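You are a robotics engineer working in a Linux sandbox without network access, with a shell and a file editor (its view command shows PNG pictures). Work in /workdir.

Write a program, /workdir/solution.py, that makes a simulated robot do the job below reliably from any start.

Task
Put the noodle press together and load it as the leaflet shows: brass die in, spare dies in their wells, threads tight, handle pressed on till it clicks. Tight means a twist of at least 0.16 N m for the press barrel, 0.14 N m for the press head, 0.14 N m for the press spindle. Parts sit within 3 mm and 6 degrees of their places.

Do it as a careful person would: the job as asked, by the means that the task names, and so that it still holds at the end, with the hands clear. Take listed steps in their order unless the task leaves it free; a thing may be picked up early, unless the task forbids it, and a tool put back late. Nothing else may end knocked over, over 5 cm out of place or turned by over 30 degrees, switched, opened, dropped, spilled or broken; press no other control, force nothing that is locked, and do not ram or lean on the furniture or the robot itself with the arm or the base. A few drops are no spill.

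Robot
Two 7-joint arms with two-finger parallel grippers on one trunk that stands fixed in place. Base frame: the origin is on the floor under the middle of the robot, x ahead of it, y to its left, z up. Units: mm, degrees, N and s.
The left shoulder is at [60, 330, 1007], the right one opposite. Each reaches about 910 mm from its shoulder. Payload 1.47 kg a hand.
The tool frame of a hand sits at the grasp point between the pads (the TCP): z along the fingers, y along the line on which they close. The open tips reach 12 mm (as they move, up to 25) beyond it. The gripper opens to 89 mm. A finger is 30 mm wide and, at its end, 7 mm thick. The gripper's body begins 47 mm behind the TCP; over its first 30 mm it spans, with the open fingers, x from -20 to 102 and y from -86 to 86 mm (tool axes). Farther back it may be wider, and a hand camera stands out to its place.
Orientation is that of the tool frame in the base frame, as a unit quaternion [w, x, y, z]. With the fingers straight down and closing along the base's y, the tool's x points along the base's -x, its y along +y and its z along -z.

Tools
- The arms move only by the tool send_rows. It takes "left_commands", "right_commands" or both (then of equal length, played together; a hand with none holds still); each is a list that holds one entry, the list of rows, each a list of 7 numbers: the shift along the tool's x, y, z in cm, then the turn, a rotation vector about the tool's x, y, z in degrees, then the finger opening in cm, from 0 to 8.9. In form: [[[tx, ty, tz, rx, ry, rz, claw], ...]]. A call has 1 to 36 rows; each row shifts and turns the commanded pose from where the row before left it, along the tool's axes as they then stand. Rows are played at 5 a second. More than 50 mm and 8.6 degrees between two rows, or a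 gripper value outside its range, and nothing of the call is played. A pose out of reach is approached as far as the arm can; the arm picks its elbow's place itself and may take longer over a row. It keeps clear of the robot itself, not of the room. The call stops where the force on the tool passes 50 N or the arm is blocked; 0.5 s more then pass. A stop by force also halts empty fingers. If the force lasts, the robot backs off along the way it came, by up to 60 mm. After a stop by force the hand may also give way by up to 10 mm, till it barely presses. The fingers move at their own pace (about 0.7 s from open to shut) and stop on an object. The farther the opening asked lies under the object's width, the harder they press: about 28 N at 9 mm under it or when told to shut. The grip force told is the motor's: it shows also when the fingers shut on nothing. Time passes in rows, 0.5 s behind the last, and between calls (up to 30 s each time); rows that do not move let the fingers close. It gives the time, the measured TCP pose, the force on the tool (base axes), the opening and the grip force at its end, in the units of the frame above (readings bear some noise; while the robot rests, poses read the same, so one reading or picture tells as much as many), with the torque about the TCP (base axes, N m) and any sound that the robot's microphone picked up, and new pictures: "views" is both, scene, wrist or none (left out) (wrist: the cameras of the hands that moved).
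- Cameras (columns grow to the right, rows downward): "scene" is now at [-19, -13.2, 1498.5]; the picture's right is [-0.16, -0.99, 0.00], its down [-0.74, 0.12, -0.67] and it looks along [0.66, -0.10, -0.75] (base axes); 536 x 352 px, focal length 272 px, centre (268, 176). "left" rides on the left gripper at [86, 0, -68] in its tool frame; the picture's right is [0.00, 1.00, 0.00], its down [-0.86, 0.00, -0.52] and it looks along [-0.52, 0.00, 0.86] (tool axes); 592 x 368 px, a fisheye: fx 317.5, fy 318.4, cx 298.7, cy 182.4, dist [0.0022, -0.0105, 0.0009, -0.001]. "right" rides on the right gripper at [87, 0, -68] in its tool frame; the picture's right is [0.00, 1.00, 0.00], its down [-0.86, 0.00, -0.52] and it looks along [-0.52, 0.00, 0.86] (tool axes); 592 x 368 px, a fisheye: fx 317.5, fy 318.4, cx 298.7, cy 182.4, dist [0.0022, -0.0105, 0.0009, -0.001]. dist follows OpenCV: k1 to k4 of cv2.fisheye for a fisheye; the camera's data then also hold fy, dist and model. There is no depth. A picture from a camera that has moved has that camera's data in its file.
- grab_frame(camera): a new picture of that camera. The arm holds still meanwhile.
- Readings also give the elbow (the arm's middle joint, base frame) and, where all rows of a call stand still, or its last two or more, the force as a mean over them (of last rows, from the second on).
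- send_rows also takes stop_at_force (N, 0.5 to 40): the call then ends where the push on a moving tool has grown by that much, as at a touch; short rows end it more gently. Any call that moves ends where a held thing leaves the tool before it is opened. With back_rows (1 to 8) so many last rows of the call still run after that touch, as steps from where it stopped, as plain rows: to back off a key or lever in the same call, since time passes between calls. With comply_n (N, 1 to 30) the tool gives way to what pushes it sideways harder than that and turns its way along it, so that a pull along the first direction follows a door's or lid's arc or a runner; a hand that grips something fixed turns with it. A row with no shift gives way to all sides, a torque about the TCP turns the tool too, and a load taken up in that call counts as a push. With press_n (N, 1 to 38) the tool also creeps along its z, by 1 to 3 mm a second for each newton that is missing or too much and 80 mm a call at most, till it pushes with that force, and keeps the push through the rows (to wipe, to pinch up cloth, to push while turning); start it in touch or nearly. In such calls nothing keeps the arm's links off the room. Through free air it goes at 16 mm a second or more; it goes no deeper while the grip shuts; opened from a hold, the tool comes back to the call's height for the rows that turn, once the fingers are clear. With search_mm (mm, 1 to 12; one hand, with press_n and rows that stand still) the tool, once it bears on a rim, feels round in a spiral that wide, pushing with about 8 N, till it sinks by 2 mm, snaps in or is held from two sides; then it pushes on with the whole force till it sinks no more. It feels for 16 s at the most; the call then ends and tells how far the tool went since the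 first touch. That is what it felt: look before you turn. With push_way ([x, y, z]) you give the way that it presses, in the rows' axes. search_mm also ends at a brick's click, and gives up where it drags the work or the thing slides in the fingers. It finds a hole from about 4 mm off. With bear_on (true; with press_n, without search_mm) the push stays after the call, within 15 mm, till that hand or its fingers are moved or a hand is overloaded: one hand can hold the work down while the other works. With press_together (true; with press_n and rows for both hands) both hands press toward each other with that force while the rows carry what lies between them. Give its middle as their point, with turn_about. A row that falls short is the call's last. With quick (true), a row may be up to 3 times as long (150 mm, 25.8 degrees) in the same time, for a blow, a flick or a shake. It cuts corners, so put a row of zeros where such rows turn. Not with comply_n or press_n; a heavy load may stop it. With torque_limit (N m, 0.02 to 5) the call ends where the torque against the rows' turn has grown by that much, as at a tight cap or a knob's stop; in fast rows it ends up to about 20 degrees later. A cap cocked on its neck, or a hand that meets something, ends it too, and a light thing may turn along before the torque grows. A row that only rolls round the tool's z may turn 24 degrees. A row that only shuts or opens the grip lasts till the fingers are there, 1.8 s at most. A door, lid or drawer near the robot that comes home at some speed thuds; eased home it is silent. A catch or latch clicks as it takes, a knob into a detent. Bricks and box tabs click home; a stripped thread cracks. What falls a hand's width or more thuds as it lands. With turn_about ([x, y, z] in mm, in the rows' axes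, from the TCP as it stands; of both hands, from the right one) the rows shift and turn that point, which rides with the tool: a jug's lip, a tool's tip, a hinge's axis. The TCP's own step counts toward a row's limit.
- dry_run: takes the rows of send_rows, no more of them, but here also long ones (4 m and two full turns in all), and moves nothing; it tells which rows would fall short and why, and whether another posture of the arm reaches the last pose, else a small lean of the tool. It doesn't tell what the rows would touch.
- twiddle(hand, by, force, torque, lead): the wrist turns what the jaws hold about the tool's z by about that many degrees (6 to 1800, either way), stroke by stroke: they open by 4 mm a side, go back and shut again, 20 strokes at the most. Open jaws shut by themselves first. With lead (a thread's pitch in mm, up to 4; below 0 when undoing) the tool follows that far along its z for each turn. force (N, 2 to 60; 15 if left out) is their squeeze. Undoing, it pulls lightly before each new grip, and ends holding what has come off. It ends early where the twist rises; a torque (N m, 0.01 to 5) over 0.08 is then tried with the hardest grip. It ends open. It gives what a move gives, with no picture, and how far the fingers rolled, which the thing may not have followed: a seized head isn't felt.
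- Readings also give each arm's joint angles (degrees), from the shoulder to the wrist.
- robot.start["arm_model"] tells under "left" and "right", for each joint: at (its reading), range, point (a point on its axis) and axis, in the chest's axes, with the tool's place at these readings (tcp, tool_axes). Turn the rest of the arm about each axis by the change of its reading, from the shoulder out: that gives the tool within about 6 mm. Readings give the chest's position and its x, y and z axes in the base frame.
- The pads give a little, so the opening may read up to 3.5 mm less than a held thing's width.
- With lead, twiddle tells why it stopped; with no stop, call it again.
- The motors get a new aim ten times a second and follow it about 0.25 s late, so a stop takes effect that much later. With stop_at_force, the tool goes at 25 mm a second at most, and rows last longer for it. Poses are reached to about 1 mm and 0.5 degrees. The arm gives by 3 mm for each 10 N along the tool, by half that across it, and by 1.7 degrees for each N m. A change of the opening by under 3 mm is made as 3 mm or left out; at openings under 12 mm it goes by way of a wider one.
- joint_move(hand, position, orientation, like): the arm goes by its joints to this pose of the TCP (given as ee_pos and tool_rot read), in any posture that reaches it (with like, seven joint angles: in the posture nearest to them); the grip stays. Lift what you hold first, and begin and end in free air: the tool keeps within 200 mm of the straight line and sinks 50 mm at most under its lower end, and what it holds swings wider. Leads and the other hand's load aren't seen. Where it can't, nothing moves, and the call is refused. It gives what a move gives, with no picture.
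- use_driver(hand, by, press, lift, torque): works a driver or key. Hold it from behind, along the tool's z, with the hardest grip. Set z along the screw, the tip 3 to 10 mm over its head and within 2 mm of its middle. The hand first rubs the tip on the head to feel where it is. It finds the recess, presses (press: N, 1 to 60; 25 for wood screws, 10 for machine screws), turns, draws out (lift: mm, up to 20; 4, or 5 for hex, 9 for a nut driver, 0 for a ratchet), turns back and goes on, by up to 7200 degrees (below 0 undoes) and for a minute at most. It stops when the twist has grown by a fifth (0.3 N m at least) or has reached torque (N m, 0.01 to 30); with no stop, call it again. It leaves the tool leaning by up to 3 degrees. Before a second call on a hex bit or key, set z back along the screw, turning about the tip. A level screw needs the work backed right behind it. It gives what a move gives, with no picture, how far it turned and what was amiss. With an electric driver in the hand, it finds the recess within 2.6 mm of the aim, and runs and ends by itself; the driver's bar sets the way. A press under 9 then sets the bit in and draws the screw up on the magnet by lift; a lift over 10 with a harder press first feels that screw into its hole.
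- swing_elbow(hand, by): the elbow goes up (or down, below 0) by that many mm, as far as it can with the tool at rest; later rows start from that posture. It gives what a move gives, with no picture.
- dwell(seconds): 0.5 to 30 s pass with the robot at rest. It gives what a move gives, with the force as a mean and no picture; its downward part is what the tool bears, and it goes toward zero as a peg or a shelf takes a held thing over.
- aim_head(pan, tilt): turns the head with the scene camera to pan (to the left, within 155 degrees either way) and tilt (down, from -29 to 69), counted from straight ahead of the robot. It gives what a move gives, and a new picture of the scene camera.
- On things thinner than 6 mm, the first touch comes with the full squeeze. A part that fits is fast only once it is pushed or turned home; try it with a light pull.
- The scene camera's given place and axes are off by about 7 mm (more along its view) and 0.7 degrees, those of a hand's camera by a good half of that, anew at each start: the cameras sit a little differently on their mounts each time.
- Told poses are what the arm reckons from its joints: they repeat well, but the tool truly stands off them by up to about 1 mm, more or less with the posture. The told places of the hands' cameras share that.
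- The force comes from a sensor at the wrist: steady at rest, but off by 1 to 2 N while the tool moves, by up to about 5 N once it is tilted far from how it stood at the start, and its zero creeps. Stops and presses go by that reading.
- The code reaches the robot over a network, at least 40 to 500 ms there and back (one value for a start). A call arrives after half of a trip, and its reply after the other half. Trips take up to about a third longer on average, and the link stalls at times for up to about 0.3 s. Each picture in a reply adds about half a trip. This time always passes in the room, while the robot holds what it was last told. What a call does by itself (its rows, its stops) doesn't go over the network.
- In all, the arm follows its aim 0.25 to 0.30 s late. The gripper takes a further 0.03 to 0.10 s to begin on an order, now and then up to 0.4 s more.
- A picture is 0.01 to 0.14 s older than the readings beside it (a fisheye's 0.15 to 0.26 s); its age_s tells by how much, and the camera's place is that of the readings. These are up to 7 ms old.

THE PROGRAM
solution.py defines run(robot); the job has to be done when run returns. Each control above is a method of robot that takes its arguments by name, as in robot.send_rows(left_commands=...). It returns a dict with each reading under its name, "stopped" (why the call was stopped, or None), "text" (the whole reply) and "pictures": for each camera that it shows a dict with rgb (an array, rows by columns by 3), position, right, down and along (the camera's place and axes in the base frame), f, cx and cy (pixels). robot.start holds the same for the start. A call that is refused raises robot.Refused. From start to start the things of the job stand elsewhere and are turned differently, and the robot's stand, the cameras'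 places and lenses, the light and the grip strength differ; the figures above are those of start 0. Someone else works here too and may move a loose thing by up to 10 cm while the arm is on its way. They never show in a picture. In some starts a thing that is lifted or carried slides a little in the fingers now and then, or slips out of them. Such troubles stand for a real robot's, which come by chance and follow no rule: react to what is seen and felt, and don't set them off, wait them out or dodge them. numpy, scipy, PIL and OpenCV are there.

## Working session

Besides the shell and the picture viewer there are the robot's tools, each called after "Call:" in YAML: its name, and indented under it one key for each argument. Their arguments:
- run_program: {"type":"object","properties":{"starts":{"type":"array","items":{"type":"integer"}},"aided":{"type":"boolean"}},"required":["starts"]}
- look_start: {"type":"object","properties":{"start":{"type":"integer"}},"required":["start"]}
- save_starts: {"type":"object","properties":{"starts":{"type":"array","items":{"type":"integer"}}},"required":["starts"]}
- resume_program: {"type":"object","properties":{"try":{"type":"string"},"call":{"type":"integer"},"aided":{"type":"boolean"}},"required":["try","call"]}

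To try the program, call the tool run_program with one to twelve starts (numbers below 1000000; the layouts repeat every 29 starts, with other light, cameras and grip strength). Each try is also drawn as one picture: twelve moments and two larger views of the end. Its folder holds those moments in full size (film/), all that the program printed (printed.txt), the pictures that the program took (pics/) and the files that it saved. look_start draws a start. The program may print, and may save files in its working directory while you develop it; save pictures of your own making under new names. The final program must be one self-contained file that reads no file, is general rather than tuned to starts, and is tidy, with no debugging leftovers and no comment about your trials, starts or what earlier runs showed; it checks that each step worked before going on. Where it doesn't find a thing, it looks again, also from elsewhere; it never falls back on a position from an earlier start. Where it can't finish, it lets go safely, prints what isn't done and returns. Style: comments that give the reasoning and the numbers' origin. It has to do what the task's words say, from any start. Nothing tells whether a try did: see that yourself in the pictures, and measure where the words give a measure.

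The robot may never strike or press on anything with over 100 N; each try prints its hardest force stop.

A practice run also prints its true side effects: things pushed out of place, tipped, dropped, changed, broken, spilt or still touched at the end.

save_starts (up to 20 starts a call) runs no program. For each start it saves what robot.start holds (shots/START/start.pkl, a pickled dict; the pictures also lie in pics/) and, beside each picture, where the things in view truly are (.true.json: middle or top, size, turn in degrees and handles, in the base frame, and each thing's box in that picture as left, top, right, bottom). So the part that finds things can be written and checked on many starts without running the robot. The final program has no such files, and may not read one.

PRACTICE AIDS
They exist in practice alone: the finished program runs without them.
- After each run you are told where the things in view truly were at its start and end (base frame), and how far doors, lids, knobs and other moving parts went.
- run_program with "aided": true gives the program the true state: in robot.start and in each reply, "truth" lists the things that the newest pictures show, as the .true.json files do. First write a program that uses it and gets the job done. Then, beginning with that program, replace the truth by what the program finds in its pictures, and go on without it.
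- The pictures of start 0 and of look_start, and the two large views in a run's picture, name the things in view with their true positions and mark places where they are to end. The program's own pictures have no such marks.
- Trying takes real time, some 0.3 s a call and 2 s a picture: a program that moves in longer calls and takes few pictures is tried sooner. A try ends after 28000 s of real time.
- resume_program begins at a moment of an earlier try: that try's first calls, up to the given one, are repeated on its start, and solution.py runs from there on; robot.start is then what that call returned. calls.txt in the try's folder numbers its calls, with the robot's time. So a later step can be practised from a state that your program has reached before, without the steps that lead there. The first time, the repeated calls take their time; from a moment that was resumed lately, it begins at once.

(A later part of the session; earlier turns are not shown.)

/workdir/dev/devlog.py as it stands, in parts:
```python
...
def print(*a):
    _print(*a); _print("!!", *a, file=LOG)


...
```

```bash
cd /workdir && awk '/plan dough/{p=1} /plan piston/{p=0} p' runs/036_start34/log.txt | grep -v '^     ' | cut -c1-170; awk '/plan spindle/{p++} p==1' runs/036_start34/log.txt | cut -c1-170 | head -70
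```

```text
* plan dough right lean10 tilt0 take20 foot[-7.8  0.0 49.5] put[721.4 -51.3 905.9] h23 l10 sw0 real742
   TRUTH MOVED barrel [722.0, -51.0, 838.0] [722.0, -51.0, 832.0] 0
* v059_r_pick_dough locate lk0.57 err[ 0.1 -0.5 -0.2]
* v060_r_pick_dough locate lk0.44 err[-0.1  0.1 -0.2]
 pick<fetch t417 r n1 h20 l10 d[0.1 0.5 0.2] F[0.3 0.2 0.2] Tz0.00 g58.1/0  
 pick<fetch t419 r n6 h20 l10 d[0.5 0.4 0.4] F[0.3 0.0 0.4] Tz0.00 g58.1/0  
 pick<fetch t420 r n1 h20 l10 d[-0.9 -0.8 -0.2] F[0.3 0.0 0.2] Tz0.00 g58.1/0  
 pick<fetch t421 r n1 h20 l10 d[ 0.9  0.5 -0.5] F[0.2 0.0 0.2] Tz0.00 g58.1/0  
 pick<fetch t423 r n0 h20 l10 d[0.0 0.0 0.0] F[ 0.0 -0.0  1.1] Tz0.00 g38.8/1  the held thing left the tool; the commanded pose  
 pick<fetch t424 r n0 h20 l10 d[0.0 0.1 0.0] F[ 0.5  0.0 -0.0] Tz0.01 g38.8/1  
 pick<fetch t426 r n0 h20 l10 d[0.0 0.0 0.0] F[ 0.3 -0.0  0.2] Tz0.01 g50.4/0  
 pick<fetch t428 r n0 h20 l10 d[0.1 0.0 0.3] F[ 0.2 -0.0  0.7] Tz0.00 g36.8/3  
 pick<fetch t429 r n0 h20 l10 d[0.0 0.0 0.0] F[0.4 0.1 1.0] Tz0.00 g36.8/3  
 pick<fetch t430 r n2 h20 l10 d[ 0.1 -0.4  0.1] F[ 0.3  0.2 -0.5] Tz0.00 g36.8/3 foot11.1  
## INJECT dough at 2/14 foot [ 625.9 -146.6  774.9] rel [-110.5  -78.9   40.1] 
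!! Trouble: the dough is not in the right hand.
 free_hand t434 r n0 h21 l10 d[0.0 0.0 0.0] F[0.3 0.0 0.3] Tz0.00 g48.6/0  
 free_hand t436 r n5 h21 l10 d[-0.1  0.4  0.1] F[ 0.3 -0.2  0.2] Tz0.00 g48.6/0  
   TRUTH MOVED dough [585.0, -188.0, 757.0] [613.0, -162.0, 757.0] 0
* v068_l_survey_ survey stand [722.8 -51.1 734.8] err[ 0.8 -0.1 -0.2] leaflet [ 913.0 -147.0  734.8]
* v071_r_regard_dough study n3 lk0.67 [ 613.2 -162.3  734.8] err[ 0.2 -0.3 -0.2]
* plan dough right lean10 tilt0 take10 foot[-7.8  0.0 49.5] put[722.0 -51.5 905.9] h23 l10 sw0 real814
* v072_r_pick_dough locate lk0.58 err[-0.1 -0.3 -0.2]
* v073_r_pick_dough locate lk0.46 err[-0.2 -0.2 -0.2]
 pick<fetch t487 r n1 h14 l10 d[-0.4  0.4 -0.4] F[ 0.5 -0.0  0.2] Tz0.00 g59.5/0  
 pick<fetch t489 r n5 h14 l10 d[ 0.2 -0.2  0.2] F[0.3 0.0 0.4] Tz0.01 g59.5/0  
 pick<fetch t490 r n0 h13 l10 d[0.0 0.1 0.4] F[0.4 0.1 0.9] Tz0.01 g38.5/2  
 pick<fetch t492 r n0 h13 l10 d[-0.3 -0.1 -0.4] F[0.5 0.0 0.4] Tz0.00 g51.1/0  
 pick<fetch t494 r n0 h13 l10 d[0.0 0.0 0.0] F[ 0.5 -0.0  0.6] Tz0.00 g38.1/4  the held thing left the tool; the commanded pose  
 pick<fetch t495 r n0 h13 l10 d[0.0 0.0 0.0] F[0.3 0.1 0.4] Tz0.01 g38.1/2  
 pick<fetch t496 r n0 h13 l10 d[0.0 0.0 0.0] F[ 0.5 -0.0  0.3] Tz0.00 g50.8/0  
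 pick<fetch t498 r n0 h13 l10 d[0.0 0.0 0.0] F[0.5 0.0 0.7] Tz-0.01 g38.1/1  the held thing left the tool; the commanded pose  
 pick<fetch t500 r n0 h13 l10 d[0.1 0.1 0.4] F[0.4 0.1 0.6] Tz0.00 g38.1/1  
 pick<fetch t501 r n0 h13 l10 d[0.0 0.1 0.0] F[0.4 0.0 0.4] Tz0.00 g51.1/0  
 pick<fetch t503 r n0 h13 l10 d[0.0 0.0 0.0] F[ 0.3 -0.0  1.1] Tz0.01 g36.8/3  the held thing left the tool; the commanded pose  
 pick<fetch t504 r n0 h13 l10 d[-0.1  0.0  0.0] F[0.5 0.1 0.3] Tz0.00 g36.8/2  
 pick<fetch t506 r n0 h13 l10 d[0.1 0.0 0.0] F[0.5 0.1 0.3] Tz0.00 g36.8/2  
 pick<fetch t507 r n2 h13 l10 d[-0.2 -0.0  0.4] F[ 0.5  0.0 -0.5] Tz0.00 g36.8/2 foot11.4  
* v074_r_fetch_dough slide lk0.46 by[0.0 0.0 0.0] err[-0.9  0.3  0.1]
* v074_r_fetch_dough refit lk0.61 err[-0.6 -0.5 -0.2]
 lower<set_in t512 r n1 h23 l10 d[-0.4  0.1  0.2] F[ 0.5 -0.0 -0.8] Tz0.00 g36.8/2 foot147.2  
 lower<set_in t517 r n18 h23 l10 d[ 0.3  0.1 -1.0] F[ 0.5  0.0 -0.3] Tz0.00 g36.8/2 foot120.0  
 let_go<set_in t518 r n0 h23 l10 d[ 0.2 -0.0 -0.8] F[0.6 0.0 0.1] Tz-0.01 g54.2/0 foot120.2  
 let_go<set_in t520 r n3 h23 l10 d[-0.5  0.1  0.0] F[0.6 0.1 0.1] Tz0.00 g54.2/0  
* v075_r_regard_dough refit lk0.65 err[-0.8 -0.4 -0.2]
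* v075_r_regard_dough seated True lk0.51 true [720.0, -51.0, 827.0] 0 stand [722.0, -51.0, 765.0]
* plan spindle right lean16 tilt0 take0 foot[-17.1   0.0  66.3] put[721.3 -52.6 961.2] h63 l16 sw80 real1041
   TRUTH MOVED head [722.0, -51.0, 890.0] [722.0, -51.0, 885.0] 0
* v086_r_pick_spindle locate lk0.64 err[-0.4 -0.5 -0.2]
* v087_r_pick_spindle locate lk0.56 err[-0.1 -0.2 -0.2]
 pick<fetch t699 r n1 h0 l16 d[-0.3  0.6 -0.5] F[0.7 0.1 0.7] Tz0.00 g37.4/0  
 pick<fetch t702 r n9 h0 l16 d[ 0.2 -0.3  0.3] F[0.5 0.2 0.5] Tz-0.01 g37.4/0  
 pick<fetch t703 r n1 h-0 l16 d[ 0.2 -0.3  0.4] F[0.5 0.0 0.5] Tz-0.01 g37.4/0  
 pick<fetch t704 r n1 h0 l16 d[-0.0 -0.1  0.1] F[0.6 0.1 0.6] Tz0.00 g37.4/0  
 pick<fetch t705 r n0 h0 l16 d[-0.3  0.4 -0.4] F[0.5 0.2 0.6] Tz-0.01 g21.7/29  
* v088_r_pick_spindle locate lk0.50 err[-0.1  0.1 -0.2]
 pick<fetch t707 r n3 h0 l16 d[ 0.2 -0.8 -0.1] F[ 0.6  0.2 -0.3] Tz-0.01 g21.7/28 foot27.9  
* v089_r_fetch_spindle slide lk0.50 by[0.0 0.0 0.0] err[ 0.1 -0.1 -0.3]
* v089_r_fetch_spindle refit lk0.57 err[-0.8 -0.6 -0.2]
 lower<engage t714 r n1 h63 l16 d[ 0.4  0.0 -0.6] F[ 0.5  0.0 -0.3] Tz0.01 g21.7/28 foot170.4  
 lower<engage t715 r n1 h63 l16 d[-0.5 -0.0  0.5] F[ 0.5  0.0 -0.2] Tz0.01 g21.7/28 foot171.4  
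 lower<engage t716 r n1 h63 l16 d[0.3 0.0 0.1] F[0.7 0.0 0.0] Tz0.02 g21.7/28 foot171.1  
 lower<engage t718 r n12 h63 l16 d[0.0 0.0 0.0] F[1.2 0.3 1.0] Tz0.03 g21.7/28 foot164.0  the force on the tool changed by as much as was a 
 lower<engage t720 r n2 h63 l16 d[-0.5 -0.0 -2.0] F[ 0.5  0.1 -0.3] Tz0.01 g21.7/28 foot169.0  
 lower<engage t721 r n1 h63 l16 d[ 0.2 -0.7  0.1] F[ 0.5  0.1 -0.2] Tz0.01 g21.7/28 foot171.1  
 lower<engage t722 r n1 h63 l16 d[0.3 0.4 0.7] F[ 0.4 -0.1 -0.5] Tz0.01 g21.7/28 foot171.8  
 lower<engage t723 r n1 h63 l16 d[ 0.0 -0.7 -0.6] F[ 0.4  0.3 -0.4] Tz0.01 g21.7/28 foot170.4  
 lower<engage t726 r n13 h63 l16 d[0.0 0.0 0.0] F[ 0.2  0.3 -0.4] Tz0.01 g21.7/28 foot161.8  the force on the tool changed by as much as was a 
 lower<engage t727 r n2 h63 l16 d[0.3 0.0 0.4] F[ 0.4  0.0 -0.4] Tz0.01 g21.7/28 foot171.4  
 lower<engage t728 r n1 h63 l16 d[0.2 0.2 0.5] F[ 0.5 -0.0 -0.3] Tz0.02 g21.7/28 foot171.5  
 lower<engage t730 r n1 h63 l16 d[-0.1 -0.7  0.2] F[ 0.6  0.1 -0.4] Tz0.02 g21.7/28 foot171.2  
 lower<engage t730 r n1 h63 l16 d[-0.4  0.4 -0.3] F[ 0.6  0.2 -0.4] Tz0.02 g21.7/28 foot170.7  
 lower<engage t733 r n12 h63 l16 d[0.0 0.0 0.0] F[ 0.5  0.0 -0.3] Tz0.02 g21.7/28 foot162.3  the force on the tool changed by as much as was a 
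 lower<engage t734 r n2 h63 l16 d[0.2 0.3 0.3] F[ 0.5 -0.1 -0.3] Tz0.01 g21.7/28 foot171.3  
 lower<engage t736 r n1 h63 l16 d[-0.4  0.2 -0.7] F[ 0.6 -0.1 -0.4] Tz0.02 g21.7/28 foot170.3  
 lower<engage t737 r n1 h63 l16 d[ 0.6 -0.5  0.3] F[ 0.5  0.0 -0.6] Tz0.01 g21.7/28 foot171.3  
 lower<engage t738 r n1 h63 l16 d[-0.5  0.3  0.2] F[ 0.4 -0.1 -0.4] Tz0.01 g21.7/28 foot171.2  
 lower<engage t740 r n13 h63 l16 d[0.0 0.0 0.0] F[2.1 0.5 0.5] Tz0.01 g21.7/28 foot162.6  the force on the tool changed by as much as was a 
 lower<engage t742 r n2 h63 l16 d[-1.3 -0.3  0.1] F[ 0.5 -0.0 -0.3] Tz0.00 g21.7/28 foot171.1  
 lower<engage t743 r n1 h63 l16 d[0.1 0.4 0.1] F[ 0.5  0.1 -0.5] Tz0.01 g21.7/27 foot171.1  
 lower<engage t746 r n13 h63 l17 d[0.0 0.0 0.0] F[0.9 0.9 0.2] Tz0.02 g21.7/27 foot162.7  the force on the tool changed by as much as was a 
 lower<engage t747 r n2 h63 l16 d[-0.4 -0.6  0.1] F[ 0.6  0.0 -0.4] Tz0.00 g21.7/28 foot171.1  
 lower<engage t748 r n1 h63 l16 d[-0.0 -0.3  0.3] F[ 0.6  0.1 -0.4] Tz0.01 g21.7/28 foot171.3  
 lower<engage t751 r n13 h63 l16 d[0.0 0.0 0.0] F[-1.5  0.0  1.4] Tz0.02 g21.7/29 foot163.2  the force on the tool changed by as much as was a 
 lower<engage t752 r n2 h63 l16 d[ 1.2 -0.8 -0.2] F[ 0.6  0.0 -0.4] Tz0.01 g21.7/28 foot170.8  
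 lower<engage t753 r n1 h63 l16 d[-0.4 -0.0 -0.4] F[ 0.7  0.1 -0.4] Tz0.01 g21.7/28 foot170.6  
 lower<engage t754 r n1 h62 l16 d[0.6 0.2 0.4] F[ 0.7  0.2 -0.4] Tz0.01 g21.7/28 foot171.4  
 lower<engage t756 r n1 h63 l16 d[-0.5  0.3  0.2] F[ 0.6  0.0 -0.4] Tz0.01 g21.7/27 foot171.1  
 lower<engage t758 r n12 h63 l16 d[0.0 0.0 0.0] F[ 0.4 -0.2 -0.6] Tz0.02 g21.7/28 foot162.3  the force on the tool changed by as much as was a 
 lower<engage t759 r n2 h63 l16 d[0.2 0.4 0.9] F[ 0.7 -0.0 -0.4] Tz0.01 g21.7/28 foot171.9  
 lower<engage t761 r n1 h63 l16 d[ 0.2 -0.4 -0.5] F[ 0.7  0.1 -0.4] Tz0.02 g21.7/29 foot170.5  
 lower<engage t762 r n1 h63 l16 d[ 0.2 -0.4 -0.4] F[ 0.8  0.2 -0.3] Tz0.02 g21.7/28 foot170.6  
 lower<engage t763 r n1 h63 l16 d[-0.8  1.1  0.4] F[ 0.7  0.0 -0.6] Tz0.01 g21.7/29 foot171.4  
 lower<engage t765 r n12 h63 l16 d[0.0 0.0 0.0] F[ 0.7 -0.7  0.2] Tz0.01 g21.7/28 foot163.9  the force on the tool changed by as much as was a 
 lower<engage t767 r n2 h63 l16 d[-0.2  1.0  0.0] F[ 0.6  0.1 -0.5] Tz0.01 g21.7/28 foot171.0  
 lower<engage t768 r n1 h63 l16 d[0.3 0.2 0.4] F[ 0.6  0.1 -0.5] Tz0.01 g21.7/28 foot171.4  
 lower<engage t769 r n1 h63 l16 d[-0.1 -0.8 -0.2] F[ 0.8  0.0 -0.4] Tz0.02 g21.7/28 foot170.8  
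 lower<engage t770 r n1 h63 l16 d[ 0.0  0.3 -0.4] F[ 0.7  0.1 -0.5] Tz0.01 g21.7/28 foot170.6  
 lower<engage t772 r n13 h63 l16 d[0.0 0.0 0.0] F[2.1 0.1 0.7] Tz0.01 g21.7/28 foot163.4  the force on the tool changed by as much as was a 
 lower<engage t774 r n2 h63 l16 d[-1.1  0.8  0.1] F[ 0.6  0.3 -0.5] Tz0.00 g21.7/27 foot171.1  
 lower<engage t775 r n1 h63 l16 d[-0.4  0.5  0.2] F[ 0.7  0.2 -0.5] Tz0.02 g21.7/28 foot171.2  
 lower<engage t776 r n1 h63 l16 d[ 0.7 -0.7 -0.4] F[ 0.3  0.3 -0.3] Tz0.00 g21.7/28 foot170.6  
 lower<engage t777 r n1 h63 l16 d[-0.2  0.5  0.5] F[ 0.6  0.2 -0.5] Tz0.01 g21.7/29 foot171.5  
 lower<engage t780 r n13 h63 l16 d[0.0 0.0 0.0] F[ 2.3 -0.3  0.2] Tz0.01 g21.7/28 foot164.6  the force on the tool changed by as much as was a 
 lower<engage t781 r n2 h63 l16 d[-0.5 -0.0 -0.4] F[ 0.6  0.1 -0.6] Tz0.01 g21.7/28 foot170.6  
 lower<engage t782 r n1 h63 l16 d[-0.3 -0.1 -0.0] F[ 0.7  0.1 -0.4] Tz0.01 g21.7/28 foot171.0  
 lower<engage t785 r n13 h63 l17 d[0.0 0.0 0.0] F[1.5 0.6 1.1] Tz0.01 g21.7/28 foot163.3  the force on the tool changed by as much as was a 
 lower<engage t786 r n2 h63 l17 d[-0.5 -1.2  0.2] F[ 0.6  0.2 -0.3] Tz0.01 g21.7/28 foot171.2  
 lower<engage t788 r n1 h63 l16 d[-0.2 -0.3 -0.0] F[ 0.6  0.2 -0.2] Tz0.01 g21.7/28 foot171.0  
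 lower<engage t790 r n13 h63 l17 d[0.0 0.0 0.0] F[1.8 1.7 0.7] Tz0.03 g21.7/29 foot163.2  the force on the tool changed by as much as was a 
 lower<engage t791 r n2 h63 l16 d[-0.4 -1.6  0.3] F[ 0.6  0.1 -0.3] Tz0.01 g21.7/28 foot171.3  
 lower<engage t793 r n1 h63 l16 d[-0.4 -0.0 -0.0] F[ 0.6  0.1 -0.2] Tz0.01 g21.7/28 foot171.0  
 lower<engage t795 r n13 h63 l16 d[0.0 0.0 0.0] F[0.2 0.5 1.0] Tz0.02 g21.7/28 foot163.3  the force on the tool changed by as much as was a 
!! Trouble: the spindle's thread does not catch.
 free_hand t797 r n7 h63 l16 d[ 0.6 -0.8 -0.6] F[ 0.4  0.1 -0.2] Tz0.01 g21.7/28 foot187.7  
 set_down<free_hand t806 r n20 h-3 l16 d[0.0 0.0 0.0] F[ 0.6  0.1 -0.1] Tz-0.02 g21.7/28 foot15.3  the force on the tool changed by as much as was a 
```

```bash
cd /workdir && awk '$2>415 && $2<520' runs/036_start34/calls.txt | tr '\n' ';' ; echo; echo 'def run(robot): pass' > solution.py; for f in runs/03[0-6]*/log.txt; do echo -n "$(basename $(dirname $f)) "; awk '/plan barrel/{n="B"} /plan head/{n="H"} /plan spindle/{n="S"} /lower<engage.*n1[0-9]|lower<engage.*force/{match($0,/foot[0-9.]+/); printf "%s%s ", n, substr($0,RSTART+4,RLENGTH-4)}' $f; echo; done
```

```text
211 415.3 s send_rows;212 415.5 s grab_frame;213 416.8 s send_rows;214 418.9 s send_rows;215 419.9 s send_rows;216 421.0 s send_rows;217 423.1 s send_rows;218 424.4 s send_rows;219 425.9 s send_rows;220 427.5 s send_rows;221 428.8 s send_rows;222 430.2 s send_rows;223 432.9 s send_rows;224 434.4 s send_rows;225 436.4 s send_rows;226 439.7 s send_rows;227 439.9 s grab_frame;228 442.0 s send_rows;229 442.1 s grab_frame;230 444.1 s send_rows;231 444.2 s grab_frame;232 446.2 s send_rows;233 446.4 s grab_frame;234 448.1 s send_rows;235 450.0 s send_rows;236 450.2 s grab_frame;237 452.2 s send_rows;238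 452.3 s grab_frame;239 454.3 s send_rows;240 454.4 s grab_frame;241 456.3 s send_rows;242 456.5 s grab_frame;243 470.2 s send_rows;244 473.3 s send_rows;245 473.4 s grab_frame;246 477.9 s send_rows;247 478.0 s grab_frame;248 481.0 s send_rows;249 481.1 s grab_frame;250 483.0 s send_rows;251 483.2 s grab_frame;252 485.6 s send_rows;253 485.8 s grab_frame;254 487.1 s send_rows;255 489.0 s send_rows;256 490.4 s send_rows;257 491.9 s send_rows;258 493.5 s send_rows;259 494.7 s send_rows;260 496.2 s send_rows;261 498.1 s send_rows;262 500.0 s send_rows;263 501.4 s send_rows;264 503.2 s send_rows;265 504.4 s send_rows;266 505.7 s send_rows;267 507.2 s send_rows;268 510.9 s send_rows;269 511.0 s grab_frame;270 512.4 s send_rows;271 516.9 s send_rows;272 518.3 s send_rows;
030_start18 B58.6 
030_start21 B59.0 H139.4 H147.6 H139.5 S158.0 
030_start25 B58.3 H139.4 S158.1 
030_start4 B58.2 H139.5 S158.0 
031_start1 B58.5 H139.3 S157.6 
031_start2 B58.4 H139.4 S163.0 S163.3 S164.6 S160.2 
031_start3 B58.7 H139.0 S161.8 S158.1 
031_start5 B58.6 H139.5 S157.7 
031_start6 B58.4 H139.3 S157.9 
031_start7 B58.4 H139.1 S158.0 
031_start8 B58.3 H139.5 S159.6 
031_start9 B58.8 H139.3 S158.0 
032_start10 B58.5 H140.1 S158.1 
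032_start11 B58.7 H139.5 S158.1 
032_start12 B58.6 H139.5 S157.8 
032_start13 B58.3 
032_start14 B58.2 H139.5 S158.2 
032_start15 B58.1 H139.3 S157.8 
032_start16 B58.4 H139.5 S158.0 
032_start17 B58.6 H139.4 S157.9 
032_start19 B58.3 H139.8 S158.1 
032_start20 B58.5 H141.1 S158.1 
032_start22 B58.2 H139.6 S157.9 
032_start23 B59.5 H139.4 S157.9 
033_start12 
033_start16 
034_start12 
034_start16 
035_start13 B58.9 H139.4 S158.2 
035_start20 B58.9 H139.4 S157.9 
035_start26 B58.2 H139.6 S157.7 
035_start27 B58.2 H139.9 S157.9 
035_start28 B58.6 H139.6 S158.2 
035_start8 B58.2 H139.2 S157.9 
036_start30 
036_start31 B65.9 B65.9 B66.0 B65.2 B65.7 B65.3 B65.8 B66.2 B65.6 B65.8 B65.6 B64.9 B64.7 B58.4 H139.4 S165.2 S162.5 S156.7 
036_start32 B59.4 H139.6 S157.7 
036_start33 B61.8 B63.4 B63.0 B63.7 B63.8 B64.9 B64.8 B64.1 B64.4 B64.3 B64.7 B64.8 B65.0 B58.3 H139.5 S158.1 
036_start34 B58.5 H139.6 S164.0 S161.8 S162.3 S162.6 S162.7 S163.2 S162.3 S163.9 S163.4 S164.6 S163.3 S163.2 S163.3 S157.8 
036_start35 B58.5 
```

Call:
resume_program:
  try: "036_start34"
  call: 225
  aided: true

```text
start 34: the program ran to its end; ended at 436 s after 0 calls; force stops 0; side effects: none; picture: runs/037_start34/film.png
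truly, at the start (base frame, mm): noodle press stand middle [722.0, -51.0, 765.0], turned -81.0 degrees; brass die middle [535.0, 28.0, 744.0], turned -96.0 degrees; dough roll middle [585.0, -188.0, 757.0], turned -99.0 degrees; press piston middle [664.0, -419.0, 747.0], turned -87.0 degrees; silver die middle [555.0, -259.0, 744.0], turned -65.0 degrees; black die middle [547.0, 170.0, 744.0], turned -90.0 degrees; press barrel middle [831.0, 278.0, 780.0], turned -65.0 degrees; press head middle [751.0, 161.0, 751.0], turned -74.0 degrees; press spindle middle [765.0, -365.0, 773.0], turned -90.0 degrees; press handle middle [697.0, -266.0, 745.0], turned -96.0 degrees
truly, at the end (base frame, mm): noodle press stand middle [722.0, -51.0, 765.0], turned -81.0 degrees; brass die middle [721.0, -51.0, 796.0], turned -85.0 degrees; dough roll middle [613.0, -162.0, 757.0], turned -95.0 degrees; press piston middle [664.0, -419.0, 747.0], turned -87.0 degrees; silver die middle [555.0, -259.0, 744.0], turned -65.0 degrees; black die middle [547.0, 170.0, 744.0], turned -90.0 degrees; press barrel middle [722.0, -51.0, 832.0], turned -35.0 degrees; press head middle [751.0, 161.0, 751.0], turned -74.0 degrees; press spindle middle [765.0, -365.0, 773.0], turned -90.0 degrees; press handle middle [697.0, -266.0, 745.0], turned -96.0 degrees; leaflet middle [1011.0, -128.0, 868.0], turned -81.0 degrees
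```

Call:
resume_program:
  try: "036_start34"
  call: 267
  aided: true

```text
start 34: the program ran to its end; ended at 507 s after 0 calls; force stops 0; side effects: noodle dough broken; noodle dough is still touched; picture: runs/038_start34/film.png
truly, at the start (base frame, mm): noodle press stand middle [722.0, -51.0, 765.0], turned -81.0 degrees; brass die middle [535.0, 28.0, 744.0], turned -96.0 degrees; dough roll middle [585.0, -188.0, 757.0], turned -99.0 degrees; press piston middle [664.0, -419.0, 747.0], turned -87.0 degrees; silver die middle [555.0, -259.0, 744.0], turned -65.0 degrees; black die middle [547.0, 170.0, 744.0], turned -90.0 degrees; press barrel middle [831.0, 278.0, 780.0], turned -65.0 degrees; press head middle [751.0, 161.0, 751.0], turned -74.0 degrees; press spindle middle [765.0, -365.0, 773.0], turned -90.0 degrees; press handle middle [697.0, -266.0, 745.0], turned -96.0 degrees
truly, at the end (base frame, mm): noodle press stand middle [722.0, -51.0, 765.0], turned -81.0 degrees; dough roll middle [614.0, -163.0, 768.0], turned -95.0 degrees; press piston middle [664.0, -419.0, 747.0], turned -87.0 degrees; silver die middle [555.0, -259.0, 744.0], turned -65.0 degrees; black die middle [547.0, 170.0, 744.0], turned -90.0 degrees; press barrel middle [722.0, -51.0, 832.0], turned -35.0 degrees; press head middle [751.0, 161.0, 751.0], turned -74.0 degrees; press spindle middle [765.0, -365.0, 773.0], turned -90.0 degrees; press handle middle [697.0, -266.0, 745.0], turned -96.0 degrees; leaflet middle [1011.0, -128.0, 868.0], turned -81.0 degrees
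```

```bash
cd /workdir && cat > solution.py <<'EOF'
def run(robot):
    def g(*gaps):
        r = robot.send_rows(right_commands=[[[0, 0, 0, 0, 0, 0, x / 10] for x in gaps]])
        return r
    for k in range(8):
        out = []
        for gap in (50, 47, 44, 41, 38):
            r = g(gap, gap, gap)
            out.append(f"{r['right_finger_gap']}/{r['right_finger_force']}{'!' if r['stopped'] else ''}")
        print(*out)
    g(55, 55)
    print([t for t in robot.grab_frame(camera="right")["truth"] if "dough" in t["name"]])
EOF
```

```text
(no output)
```

Call:
resume_program:
  try: "036_start34"
  call: 216
  aided: true

```text
start 34: the program ran to its end; ended at 476 s after 42 calls; force stops 0; side effects: none; picture: runs/039_start34/film.png
truly, at the start (base frame, mm): noodle press stand middle [722.0, -51.0, 765.0], turned -81.0 degrees; brass die middle [535.0, 28.0, 744.0], turned -96.0 degrees; dough roll middle [585.0, -188.0, 757.0], turned -99.0 degrees; press piston middle [664.0, -419.0, 747.0], turned -87.0 degrees; silver die middle [555.0, -259.0, 744.0], turned -65.0 degrees; black die middle [547.0, 170.0, 744.0], turned -90.0 degrees; press barrel middle [831.0, 278.0, 780.0], turned -65.0 degrees; press head middle [751.0, 161.0, 751.0], turned -74.0 degrees; press spindle middle [765.0, -365.0, 773.0], turned -90.0 degrees; press handle middle [697.0, -266.0, 745.0], turned -96.0 degrees
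truly, at the end (base frame, mm): noodle press stand middle [722.0, -51.0, 765.0], turned -81.0 degrees; brass die middle [721.0, -51.0, 796.0], turned -85.0 degrees; dough roll middle [590.0, -185.0, 757.0], turned -97.0 degrees; press piston middle [664.0, -419.0, 747.0], turned -87.0 degrees; silver die middle [555.0, -259.0, 744.0], turned -65.0 degrees; black die middle [547.0, 170.0, 744.0], turned -90.0 degrees; press barrel middle [722.0, -51.0, 832.0], turned -35.0 degrees; press head middle [751.0, 161.0, 751.0], turned -74.0 degrees; press spindle middle [765.0, -365.0, 773.0], turned -90.0 degrees; press handle middle [697.0, -266.0, 745.0], turned -96.0 degrees; leaflet middle [1011.0, -128.0, 868.0], turned -81.0 degrees
50.0/0.1 47.2/0.1 44.1/0.0 37.4/17.5 38.1/2.8
50.0/0.1 46.9/0.0 44.1/0.1 41.3/1.6 39.2/4.5!
50.0/0.2 46.9/0.0 44.1/0.1 41.3/0.4 39.2/5.7!
50.0/0.0 46.9/0.0 44.1/0.0 41.3/0.9 38.8/2.6!
49.7/0.0 46.5/0.1 43.8/0.0 40.9/0.8 38.1/2.5
49.7/0.1 46.9/0.0 43.8/0.2 41.3/1.0 39.2/4.2!
49.7/0.0 46.5/0.1 43.8/0.1 40.9/0.3 38.8/2.1!
49.7/0.0 46.9/0.0 43.8/0.1 40.9/0.3 38.8/3.7!
[{'name': 'dough roll', 'centre': [590.0, -185.0, 757.0], 'size': [43.0, 43.0, 44.0], 'yaw': -97.0, 'tilt': 0, 'foot_top_z': [735.0, 779.0]}]
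```

```bash
cd /workdir && ls runs/038_start34 runs/038_start34/film; cat > solution.py <<'EOF'
def run(robot):
    def g(*gaps):
        r = robot.send_rows(right_commands=[[[0, 0, 0, 0, 0, 0, x / 10] for x in gaps]])
        return f"{r['right_finger_gap']}/{r['right_finger_force']}{'!' if r['stopped'] else ''}"
    for k in range(12):
        print(g(51, 51, 51), g(38, 38, 38), g(38, 38), end=" | ")
    g(55, 55)
EOF
```

```text
runs/038_start34:
calls.txt
film
film.png
printed.txt
solution.py

runs/038_start34/film:
00_434s.png
01_434s.png
02_470s.png
03_470s.png
04_470s.png
05_470s.png
06_496s.png
07_496s.png
08_496s.png
09_496s.png
10_507s.png
11_507s.png
```

Call:
resume_program:
  try: "036_start34"
  call: 216
  aided: true

```text
start 34: the program ran to its end; ended at 471 s after 37 calls; force stops 0; side effects: none; picture: runs/040_start34/film.png
truly, at the start (base frame, mm): noodle press stand middle [722.0, -51.0, 765.0], turned -81.0 degrees; brass die middle [535.0, 28.0, 744.0], turned -96.0 degrees; dough roll middle [585.0, -188.0, 757.0], turned -99.0 degrees; press piston middle [664.0, -419.0, 747.0], turned -87.0 degrees; silver die middle [555.0, -259.0, 744.0], turned -65.0 degrees; black die middle [547.0, 170.0, 744.0], turned -90.0 degrees; press barrel middle [831.0, 278.0, 780.0], turned -65.0 degrees; press head middle [751.0, 161.0, 751.0], turned -74.0 degrees; press spindle middle [765.0, -365.0, 773.0], turned -90.0 degrees; press handle middle [697.0, -266.0, 745.0], turned -96.0 degrees
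truly, at the end (base frame, mm): noodle press stand middle [722.0, -51.0, 765.0], turned -81.0 degrees; dough roll middle [590.0, -185.0, 757.0], turned -97.0 degrees; press piston middle [664.0, -419.0, 747.0], turned -87.0 degrees; silver die middle [555.0, -259.0, 744.0], turned -65.0 degrees; black die middle [547.0, 170.0, 744.0], turned -90.0 degrees; press barrel middle [722.0, -51.0, 832.0], turned -35.0 degrees; press head middle [751.0, 161.0, 751.0], turned -74.0 degrees; press handle middle [697.0, -266.0, 745.0], turned -96.0 degrees; leaflet middle [1011.0, -128.0, 868.0], turned -81.0 degrees
51.1/0.1 39.2/4.6! 38.5/2.6 | 51.1/0.1 39.2/2.7! 38.8/1.6! | 50.4/0.1 38.5/1.8 38.5/2.3 | 51.1/0.1 38.8/2.6! 38.5/1.9 | 51.1/0.1 40.2/0.1! 38.1/2.1 | 50.8/0.0 38.5/1.2 38.8/2.2 | 50.4/0.0 38.5/2.2 38.5/2.5 | 51.1/0.2 37.4/2.7 37.4/2.6 | 50.4/0.1 38.5/1.6 38.5/2.2 | 51.1/0.1 38.8/3.5! 38.5/1.8 | 51.1/0.0 37.4/2.6 37.4/2.7 | 50.4/0.0 38.5/2.0 38.5/1.9 |
```

```bash
cd /workdir && cat > solution.py <<'EOF'
def run(robot):
    def g(*gaps):
        r = robot.send_rows(right_commands=[[[0, 0, 0, 0, 0, 0, x / 10] for x in gaps]])
        return f"{r['right_finger_gap']}/{r['right_finger_force']}{'!' if r['stopped'] else ''}"
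    for k in range(12):
        print(g(59, 59, 59), g(37, 37, 37), g(37, 37), end=" | ")
    g(55, 55)
EOF
```

```text
(no output)
```

Call:
resume_program:
  try: "036_start34"
  call: 216
  aided: true

```text
start 34: the program ran to its end; ended at 473 s after 37 calls; force stops 0; side effects: none; picture: runs/041_start34/film.png
truly, at the start (base frame, mm): noodle press stand middle [722.0, -51.0, 765.0], turned -81.0 degrees; brass die middle [535.0, 28.0, 744.0], turned -96.0 degrees; dough roll middle [585.0, -188.0, 757.0], turned -99.0 degrees; press piston middle [664.0, -419.0, 747.0], turned -87.0 degrees; silver die middle [555.0, -259.0, 744.0], turned -65.0 degrees; black die middle [547.0, 170.0, 744.0], turned -90.0 degrees; press barrel middle [831.0, 278.0, 780.0], turned -65.0 degrees; press head middle [751.0, 161.0, 751.0], turned -74.0 degrees; press spindle middle [765.0, -365.0, 773.0], turned -90.0 degrees; press handle middle [697.0, -266.0, 745.0], turned -96.0 degrees
truly, at the end (base frame, mm): noodle press stand middle [722.0, -51.0, 765.0], turned -81.0 degrees; dough roll middle [587.0, -186.0, 757.0], turned -97.0 degrees; press piston middle [664.0, -419.0, 747.0], turned -87.0 degrees; silver die middle [555.0, -259.0, 744.0], turned -65.0 degrees; black die middle [547.0, 170.0, 744.0], turned -90.0 degrees; press barrel middle [722.0, -51.0, 832.0], turned -35.0 degrees; press head middle [751.0, 161.0, 751.0], turned -74.0 degrees; press handle middle [697.0, -266.0, 745.0], turned -96.0 degrees; leaflet middle [1011.0, -128.0, 868.0], turned -81.0 degrees
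58.1/0.0 38.1/0.5! 38.1/1.1 | 58.8/0.0 37.1/1.5 37.1/1.8 | 59.1/0.1 37.4/2.1! 37.1/2.0 | 59.1/0.0 36.8/2.5 37.1/2.1 | 58.8/0.2 37.4/1.3 37.4/1.6 | 59.1/0.1 39.5/0.1! 37.1/1.2 | 59.1/0.0 36.8/1.7 36.8/2.0 | 58.8/0.1 37.4/1.2 37.4/1.5 | 59.1/0.0 36.8/1.7 36.8/1.4 | 58.8/0.0 37.4/1.9 37.4/2.0 | 59.1/0.1 38.1/1.0! 38.1/1.0 | 58.8/0.0 37.4/1.6 37.4/1.6 |
```

```bash
cd /workdir && cat > solution.py <<'EOF'
def run(robot):
    def g(*gaps):
        r = robot.send_rows(right_commands=[[[0, 0, 0, 0, 0, 0, x / 10] for x in gaps]])
        return f"{r['right_finger_gap']}/{r['right_finger_force']}{'!' if r['stopped'] else ''}"
    for k in range(12):
        print(g(51, 51, 51), g(36, 36, 36), g(36, 36), end=" | ")
    g(55, 55)
EOF
```

```text
(no output)
```

Call:
resume_program:
  try: "036_start34"
  call: 216
  aided: true

```text
start 34: the program ran to its end; ended at 470 s after 37 calls; force stops 0; side effects: none; picture: runs/042_start34/film.png
truly, at the start (base frame, mm): noodle press stand middle [722.0, -51.0, 765.0], turned -81.0 degrees; brass die middle [535.0, 28.0, 744.0], turned -96.0 degrees; dough roll middle [585.0, -188.0, 757.0], turned -99.0 degrees; press piston middle [664.0, -419.0, 747.0], turned -87.0 degrees; silver die middle [555.0, -259.0, 744.0], turned -65.0 degrees; black die middle [547.0, 170.0, 744.0], turned -90.0 degrees; press barrel middle [831.0, 278.0, 780.0], turned -65.0 degrees; press head middle [751.0, 161.0, 751.0], turned -74.0 degrees; press spindle middle [765.0, -365.0, 773.0], turned -90.0 degrees; press handle middle [697.0, -266.0, 745.0], turned -96.0 degrees
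truly, at the end (base frame, mm): noodle press stand middle [722.0, -51.0, 765.0], turned -81.0 degrees; dough roll middle [588.0, -186.0, 757.0], turned -97.0 degrees; press piston middle [664.0, -419.0, 747.0], turned -87.0 degrees; silver die middle [555.0, -259.0, 744.0], turned -65.0 degrees; black die middle [547.0, 170.0, 744.0], turned -90.0 degrees; press barrel middle [722.0, -51.0, 832.0], turned -35.0 degrees; press head middle [751.0, 161.0, 751.0], turned -74.0 degrees; press handle middle [697.0, -266.0, 745.0], turned -96.0 degrees; leaflet middle [1011.0, -128.0, 868.0], turned -81.0 degrees
51.1/0.1 32.9/17.9 38.5/0.1! | 50.8/0.0 36.8/2.1 36.8/2.5 | 50.4/0.1 36.4/2.5 36.4/2.8 | 51.1/0.1 36.4/2.7 36.4/2.9 | 51.1/0.0 38.5/0.3! 35.7/3.5 | 50.4/0.1 36.8/2.2 36.8/2.4 | 50.4/0.0 36.4/2.5 36.4/2.9 | 51.1/0.1 38.8/0.0! 37.4/2.3! | 51.1/0.0 36.0/2.6 36.0/3.0 | 50.8/0.0 36.8/1.6 36.8/2.2 | 50.4/0.0 36.4/2.7 36.4/2.5 | 51.1/0.1 36.4/2.9 36.4/2.8 |
```

```bash
cd /workdir && cat > solution.py <<'EOF'
def run(robot):
    print({k: v for k, v in robot.start.items() if k.startswith("right_f") or k in ("stopped", "heard")})
EOF
```

```text
(no output)
```

Call:
resume_program:
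  try: "036_start34"
  call: 257
  aided: true

```text
start 34: the program ran to its end; ended at 492 s after 0 calls; force stops 0; side effects: none; picture: runs/043_start34/film.png
truly, at the start (base frame, mm): noodle press stand middle [722.0, -51.0, 765.0], turned -81.0 degrees; brass die middle [535.0, 28.0, 744.0], turned -96.0 degrees; dough roll middle [585.0, -188.0, 757.0], turned -99.0 degrees; press piston middle [664.0, -419.0, 747.0], turned -87.0 degrees; silver die middle [555.0, -259.0, 744.0], turned -65.0 degrees; black die middle [547.0, 170.0, 744.0], turned -90.0 degrees; press barrel middle [831.0, 278.0, 780.0], turned -65.0 degrees; press head middle [751.0, 161.0, 751.0], turned -74.0 degrees; press spindle middle [765.0, -365.0, 773.0], turned -90.0 degrees; press handle middle [697.0, -266.0, 745.0], turned -96.0 degrees
truly, at the end (base frame, mm): noodle press stand middle [722.0, -51.0, 765.0], turned -81.0 degrees; dough roll middle [613.0, -163.0, 757.0], turned -95.0 degrees; press piston middle [664.0, -419.0, 747.0], turned -87.0 degrees; silver die middle [555.0, -259.0, 744.0], turned -65.0 degrees; black die middle [547.0, 170.0, 744.0], turned -90.0 degrees; press barrel middle [722.0, -51.0, 832.0], turned -35.0 degrees; press head middle [751.0, 161.0, 751.0], turned -74.0 degrees; press handle middle [697.0, -266.0, 745.0], turned -96.0 degrees; leaflet middle [1011.0, -128.0, 868.0], turned -81.0 degrees
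{'stopped': None, 'right_finger_gap': 51.1, 'right_finger_force': 0.0}
```

Call:
resume_program:
  try: "036_start34"
  call: 263
  aided: true

```text
start 34: the program ran to its end; ended at 502 s after 0 calls; force stops 0; side effects: noodle dough broken; picture: runs/044_start34/film.png
truly, at the start (base frame, mm): noodle press stand middle [722.0, -51.0, 765.0], turned -81.0 degrees; brass die middle [535.0, 28.0, 744.0], turned -96.0 degrees; dough roll middle [585.0, -188.0, 757.0], turned -99.0 degrees; press piston middle [664.0, -419.0, 747.0], turned -87.0 degrees; silver die middle [555.0, -259.0, 744.0], turned -65.0 degrees; black die middle [547.0, 170.0, 744.0], turned -90.0 degrees; press barrel middle [831.0, 278.0, 780.0], turned -65.0 degrees; press head middle [751.0, 161.0, 751.0], turned -74.0 degrees; press spindle middle [765.0, -365.0, 773.0], turned -90.0 degrees; press handle middle [697.0, -266.0, 745.0], turned -96.0 degrees
truly, at the end (base frame, mm): noodle press stand middle [722.0, -51.0, 765.0], turned -81.0 degrees; dough roll middle [614.0, -163.0, 757.0], turned -95.0 degrees; press piston middle [664.0, -419.0, 747.0], turned -87.0 degrees; silver die middle [555.0, -259.0, 744.0], turned -65.0 degrees; black die middle [547.0, 170.0, 744.0], turned -90.0 degrees; press barrel middle [722.0, -51.0, 832.0], turned -35.0 degrees; press head middle [751.0, 161.0, 751.0], turned -74.0 degrees; press handle middle [697.0, -266.0, 745.0], turned -96.0 degrees; leaflet middle [1011.0, -128.0, 868.0], turned -81.0 degrees
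{'stopped': None, 'right_finger_gap': 51.1, 'right_finger_force': 0.0}
```

```bash
cd /workdir && cat > solution.py <<'EOF'
def run(robot):
    def g(*gaps):
        r = robot.send_rows(right_commands=[[[0, 0, 0, 0, 0, 0, x / 10] for x in gaps]])
        return f"{r['right_finger_gap']}/{r['right_finger_force']}{'!' if r['stopped'] else ''}"
    for cmd in (41, 40, 39):
        for k in range(10):
            g(59, 59)
            print(g(cmd), g(cmd), g(cmd), end=" | ")
        print()
    g(55, 55)
EOF
```

```text
(no output)
```

Call:
resume_program:
  try: "036_start34"
  call: 216
  aided: true

```text
start 34: the program ran to its end; ended at 549 s after 121 calls; force stops 0; side effects: none; picture: runs/045_start34/film.png
truly, at the start (base frame, mm): noodle press stand middle [722.0, -51.0, 765.0], turned -81.0 degrees; brass die middle [535.0, 28.0, 744.0], turned -96.0 degrees; dough roll middle [585.0, -188.0, 757.0], turned -99.0 degrees; press piston middle [664.0, -419.0, 747.0], turned -87.0 degrees; silver die middle [555.0, -259.0, 744.0], turned -65.0 degrees; black die middle [547.0, 170.0, 744.0], turned -90.0 degrees; press barrel middle [831.0, 278.0, 780.0], turned -65.0 degrees; press head middle [751.0, 161.0, 751.0], turned -74.0 degrees; press spindle middle [765.0, -365.0, 773.0], turned -90.0 degrees; press handle middle [697.0, -266.0, 745.0], turned -96.0 degrees
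truly, at the end (base frame, mm): noodle press stand middle [722.0, -51.0, 765.0], turned -81.0 degrees; dough roll middle [590.0, -185.0, 757.0], turned -97.0 degrees; press piston middle [664.0, -419.0, 747.0], turned -87.0 degrees; silver die middle [555.0, -259.0, 744.0], turned -65.0 degrees; black die middle [547.0, 170.0, 744.0], turned -90.0 degrees; press barrel middle [722.0, -51.0, 832.0], turned -35.0 degrees; press head middle [751.0, 161.0, 751.0], turned -74.0 degrees; press handle middle [697.0, -266.0, 745.0], turned -96.0 degrees; leaflet middle [1011.0, -128.0, 868.0], turned -81.0 degrees
41.6/0.1! 41.6/0.5 41.6/0.9 | 40.9/0.8 41.3/1.2 41.3/0.8 | 41.3/0.7 41.3/0.2 41.3/1.1 | 37.1/0.2 40.9/0.9! 40.9/0.8 | 41.3/1.0 41.3/0.7 41.3/0.6 | 41.3/1.2 41.3/0.5 41.3/0.9 | 40.9/0.9! 40.9/0.4 40.9/0.7 | 41.3/1.4 41.3/1.1 41.3/0.3 | 41.6/1.3 41.6/0.9 41.6/0.8 | 38.1/18.4 40.9/0.2! 41.3/0.5 | 
39.5/2.9 39.5/0.9 39.5/1.6 | 39.9/2.3 39.9/1.4 39.9/0.7 | 39.5/2.8 39.2/1.7 39.2/1.1 | 40.2/1.9! 39.9/1.0! 39.9/1.0 | 39.2/1.6 39.2/1.4 39.2/1.5 | 39.5/1.4 39.5/1.8 39.5/1.6 | 39.9/1.6 39.9/1.3 39.9/1.6 | 39.5/2.0 39.2/1.5 39.5/1.6 | 39.5/1.3 39.5/1.9 39.5/2.0 | 39.5/2.7 39.2/2.5 39.5/2.3 | 
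38.8/3.1 38.8/1.6 38.8/2.4 | 39.2/2.4 39.2/1.7 39.2/1.8 | 39.9/3.6! 38.5/2.4 38.5/2.5 | 38.5/2.5 38.5/2.5 38.5/2.6 | 39.2/2.6 39.2/1.7 39.2/1.7 | 38.5/3.0 38.5/2.7 38.5/2.3 | 39.2/3.2 39.2/1.9 39.2/2.0 | 38.5/1.8 38.5/2.6 38.5/3.3 | 39.9/0.8! 39.9/1.3 39.9/1.8 | 39.5/1.7 39.5/1.7 39.5/1.4 |
```

```bash
cd /workdir && cat > solution.py <<'EOF'
import numpy as np
def run(robot):
    def g(*rows):
        return robot.send_rows(right_commands=[[[0, y / 10, z / 10, 0, 0, 0, x / 10] for x, y, z in rows]])
    def t():
        return [t["centre"] for t in robot.grab_frame(camera="right")["truth"] if "dough" in t["name"]]
    for cmd in (42, 41, 40, 41, 40):
        r = g((cmd, 0, 0), (cmd, 0, 0), (cmd, 0, 0)); r = g((cmd, 0, 0))
        a = t(); f0 = r["right_contact_force"][2]
        r = g((cmd, 0, -6), (cmd, 0, -6), (cmd, 0, 0))
        b = t(); s = r["stopped"]
        r = g((cmd, 30, 0), (cmd, -30, 0), (cmd, 0, -30), (cmd, 0, 30), (cmd, 0, 0), *[(cmd, 0, 0)] * 15)
        print(cmd, a, b, t(), r["right_finger_gap"], r["right_finger_force"], f0, r["right_contact_force"][2], s, r["stopped"])
        g((cmd, 0, 6), (cmd, 0, 6), (cmd, 0, 0)); g((59, 0, 0), (59, 0, 0))
EOF
```

```text
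(no output)
```

Call:
resume_program:
  try: "036_start34"
  call: 216
  aided: true

```text
start 34: the program ran to its end; ended at 478 s after 45 calls; force stops 0; side effects: none; picture: runs/046_start34/film.png
truly, at the start (base frame, mm): noodle press stand middle [722.0, -51.0, 765.0], turned -81.0 degrees; brass die middle [535.0, 28.0, 744.0], turned -96.0 degrees; dough roll middle [585.0, -188.0, 757.0], turned -99.0 degrees; press piston middle [664.0, -419.0, 747.0], turned -87.0 degrees; silver die middle [555.0, -259.0, 744.0], turned -65.0 degrees; black die middle [547.0, 170.0, 744.0], turned -90.0 degrees; press barrel middle [831.0, 278.0, 780.0], turned -65.0 degrees; press head middle [751.0, 161.0, 751.0], turned -74.0 degrees; press spindle middle [765.0, -365.0, 773.0], turned -90.0 degrees; press handle middle [697.0, -266.0, 745.0], turned -96.0 degrees
truly, at the end (base frame, mm): noodle press stand middle [722.0, -51.0, 765.0], turned -81.0 degrees; dough roll middle [589.0, -186.0, 757.0], turned -97.0 degrees; press piston middle [664.0, -419.0, 747.0], turned -87.0 degrees; silver die middle [555.0, -259.0, 744.0], turned -65.0 degrees; black die middle [547.0, 170.0, 744.0], turned -90.0 degrees; press barrel middle [722.0, -51.0, 832.0], turned -35.0 degrees; press head middle [751.0, 161.0, 751.0], turned -74.0 degrees; press handle middle [697.0, -266.0, 745.0], turned -96.0 degrees; leaflet middle [1011.0, -128.0, 868.0], turned -81.0 degrees
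42 [[585.0, -188.0, 757.0]] [[585.0, -188.0, 757.0]] [[587.0, -186.0, 757.0]] 42.0 0.0 0.2 0.2 None None
41 [[588.0, -187.0, 757.0]] [[586.0, -187.0, 768.0]] [[586.0, -187.0, 767.0]] 41.6 1.1 0.4 -0.6 None None
40 [[588.0, -186.0, 757.0]] [[586.0, -187.0, 768.0]] [[586.0, -187.0, 768.0]] 39.9 1.1 0.8 -0.4 None None
41 [[588.0, -187.0, 757.0]] [[586.0, -188.0, 766.0]] [[588.0, -187.0, 757.0]] 41.3 0.5 0.4 -0.5 None None
40 [[589.0, -187.0, 757.0]] [[587.0, -187.0, 768.0]] [[587.0, -187.0, 768.0]] 39.2 0.8 1.0 -0.4 None None
```

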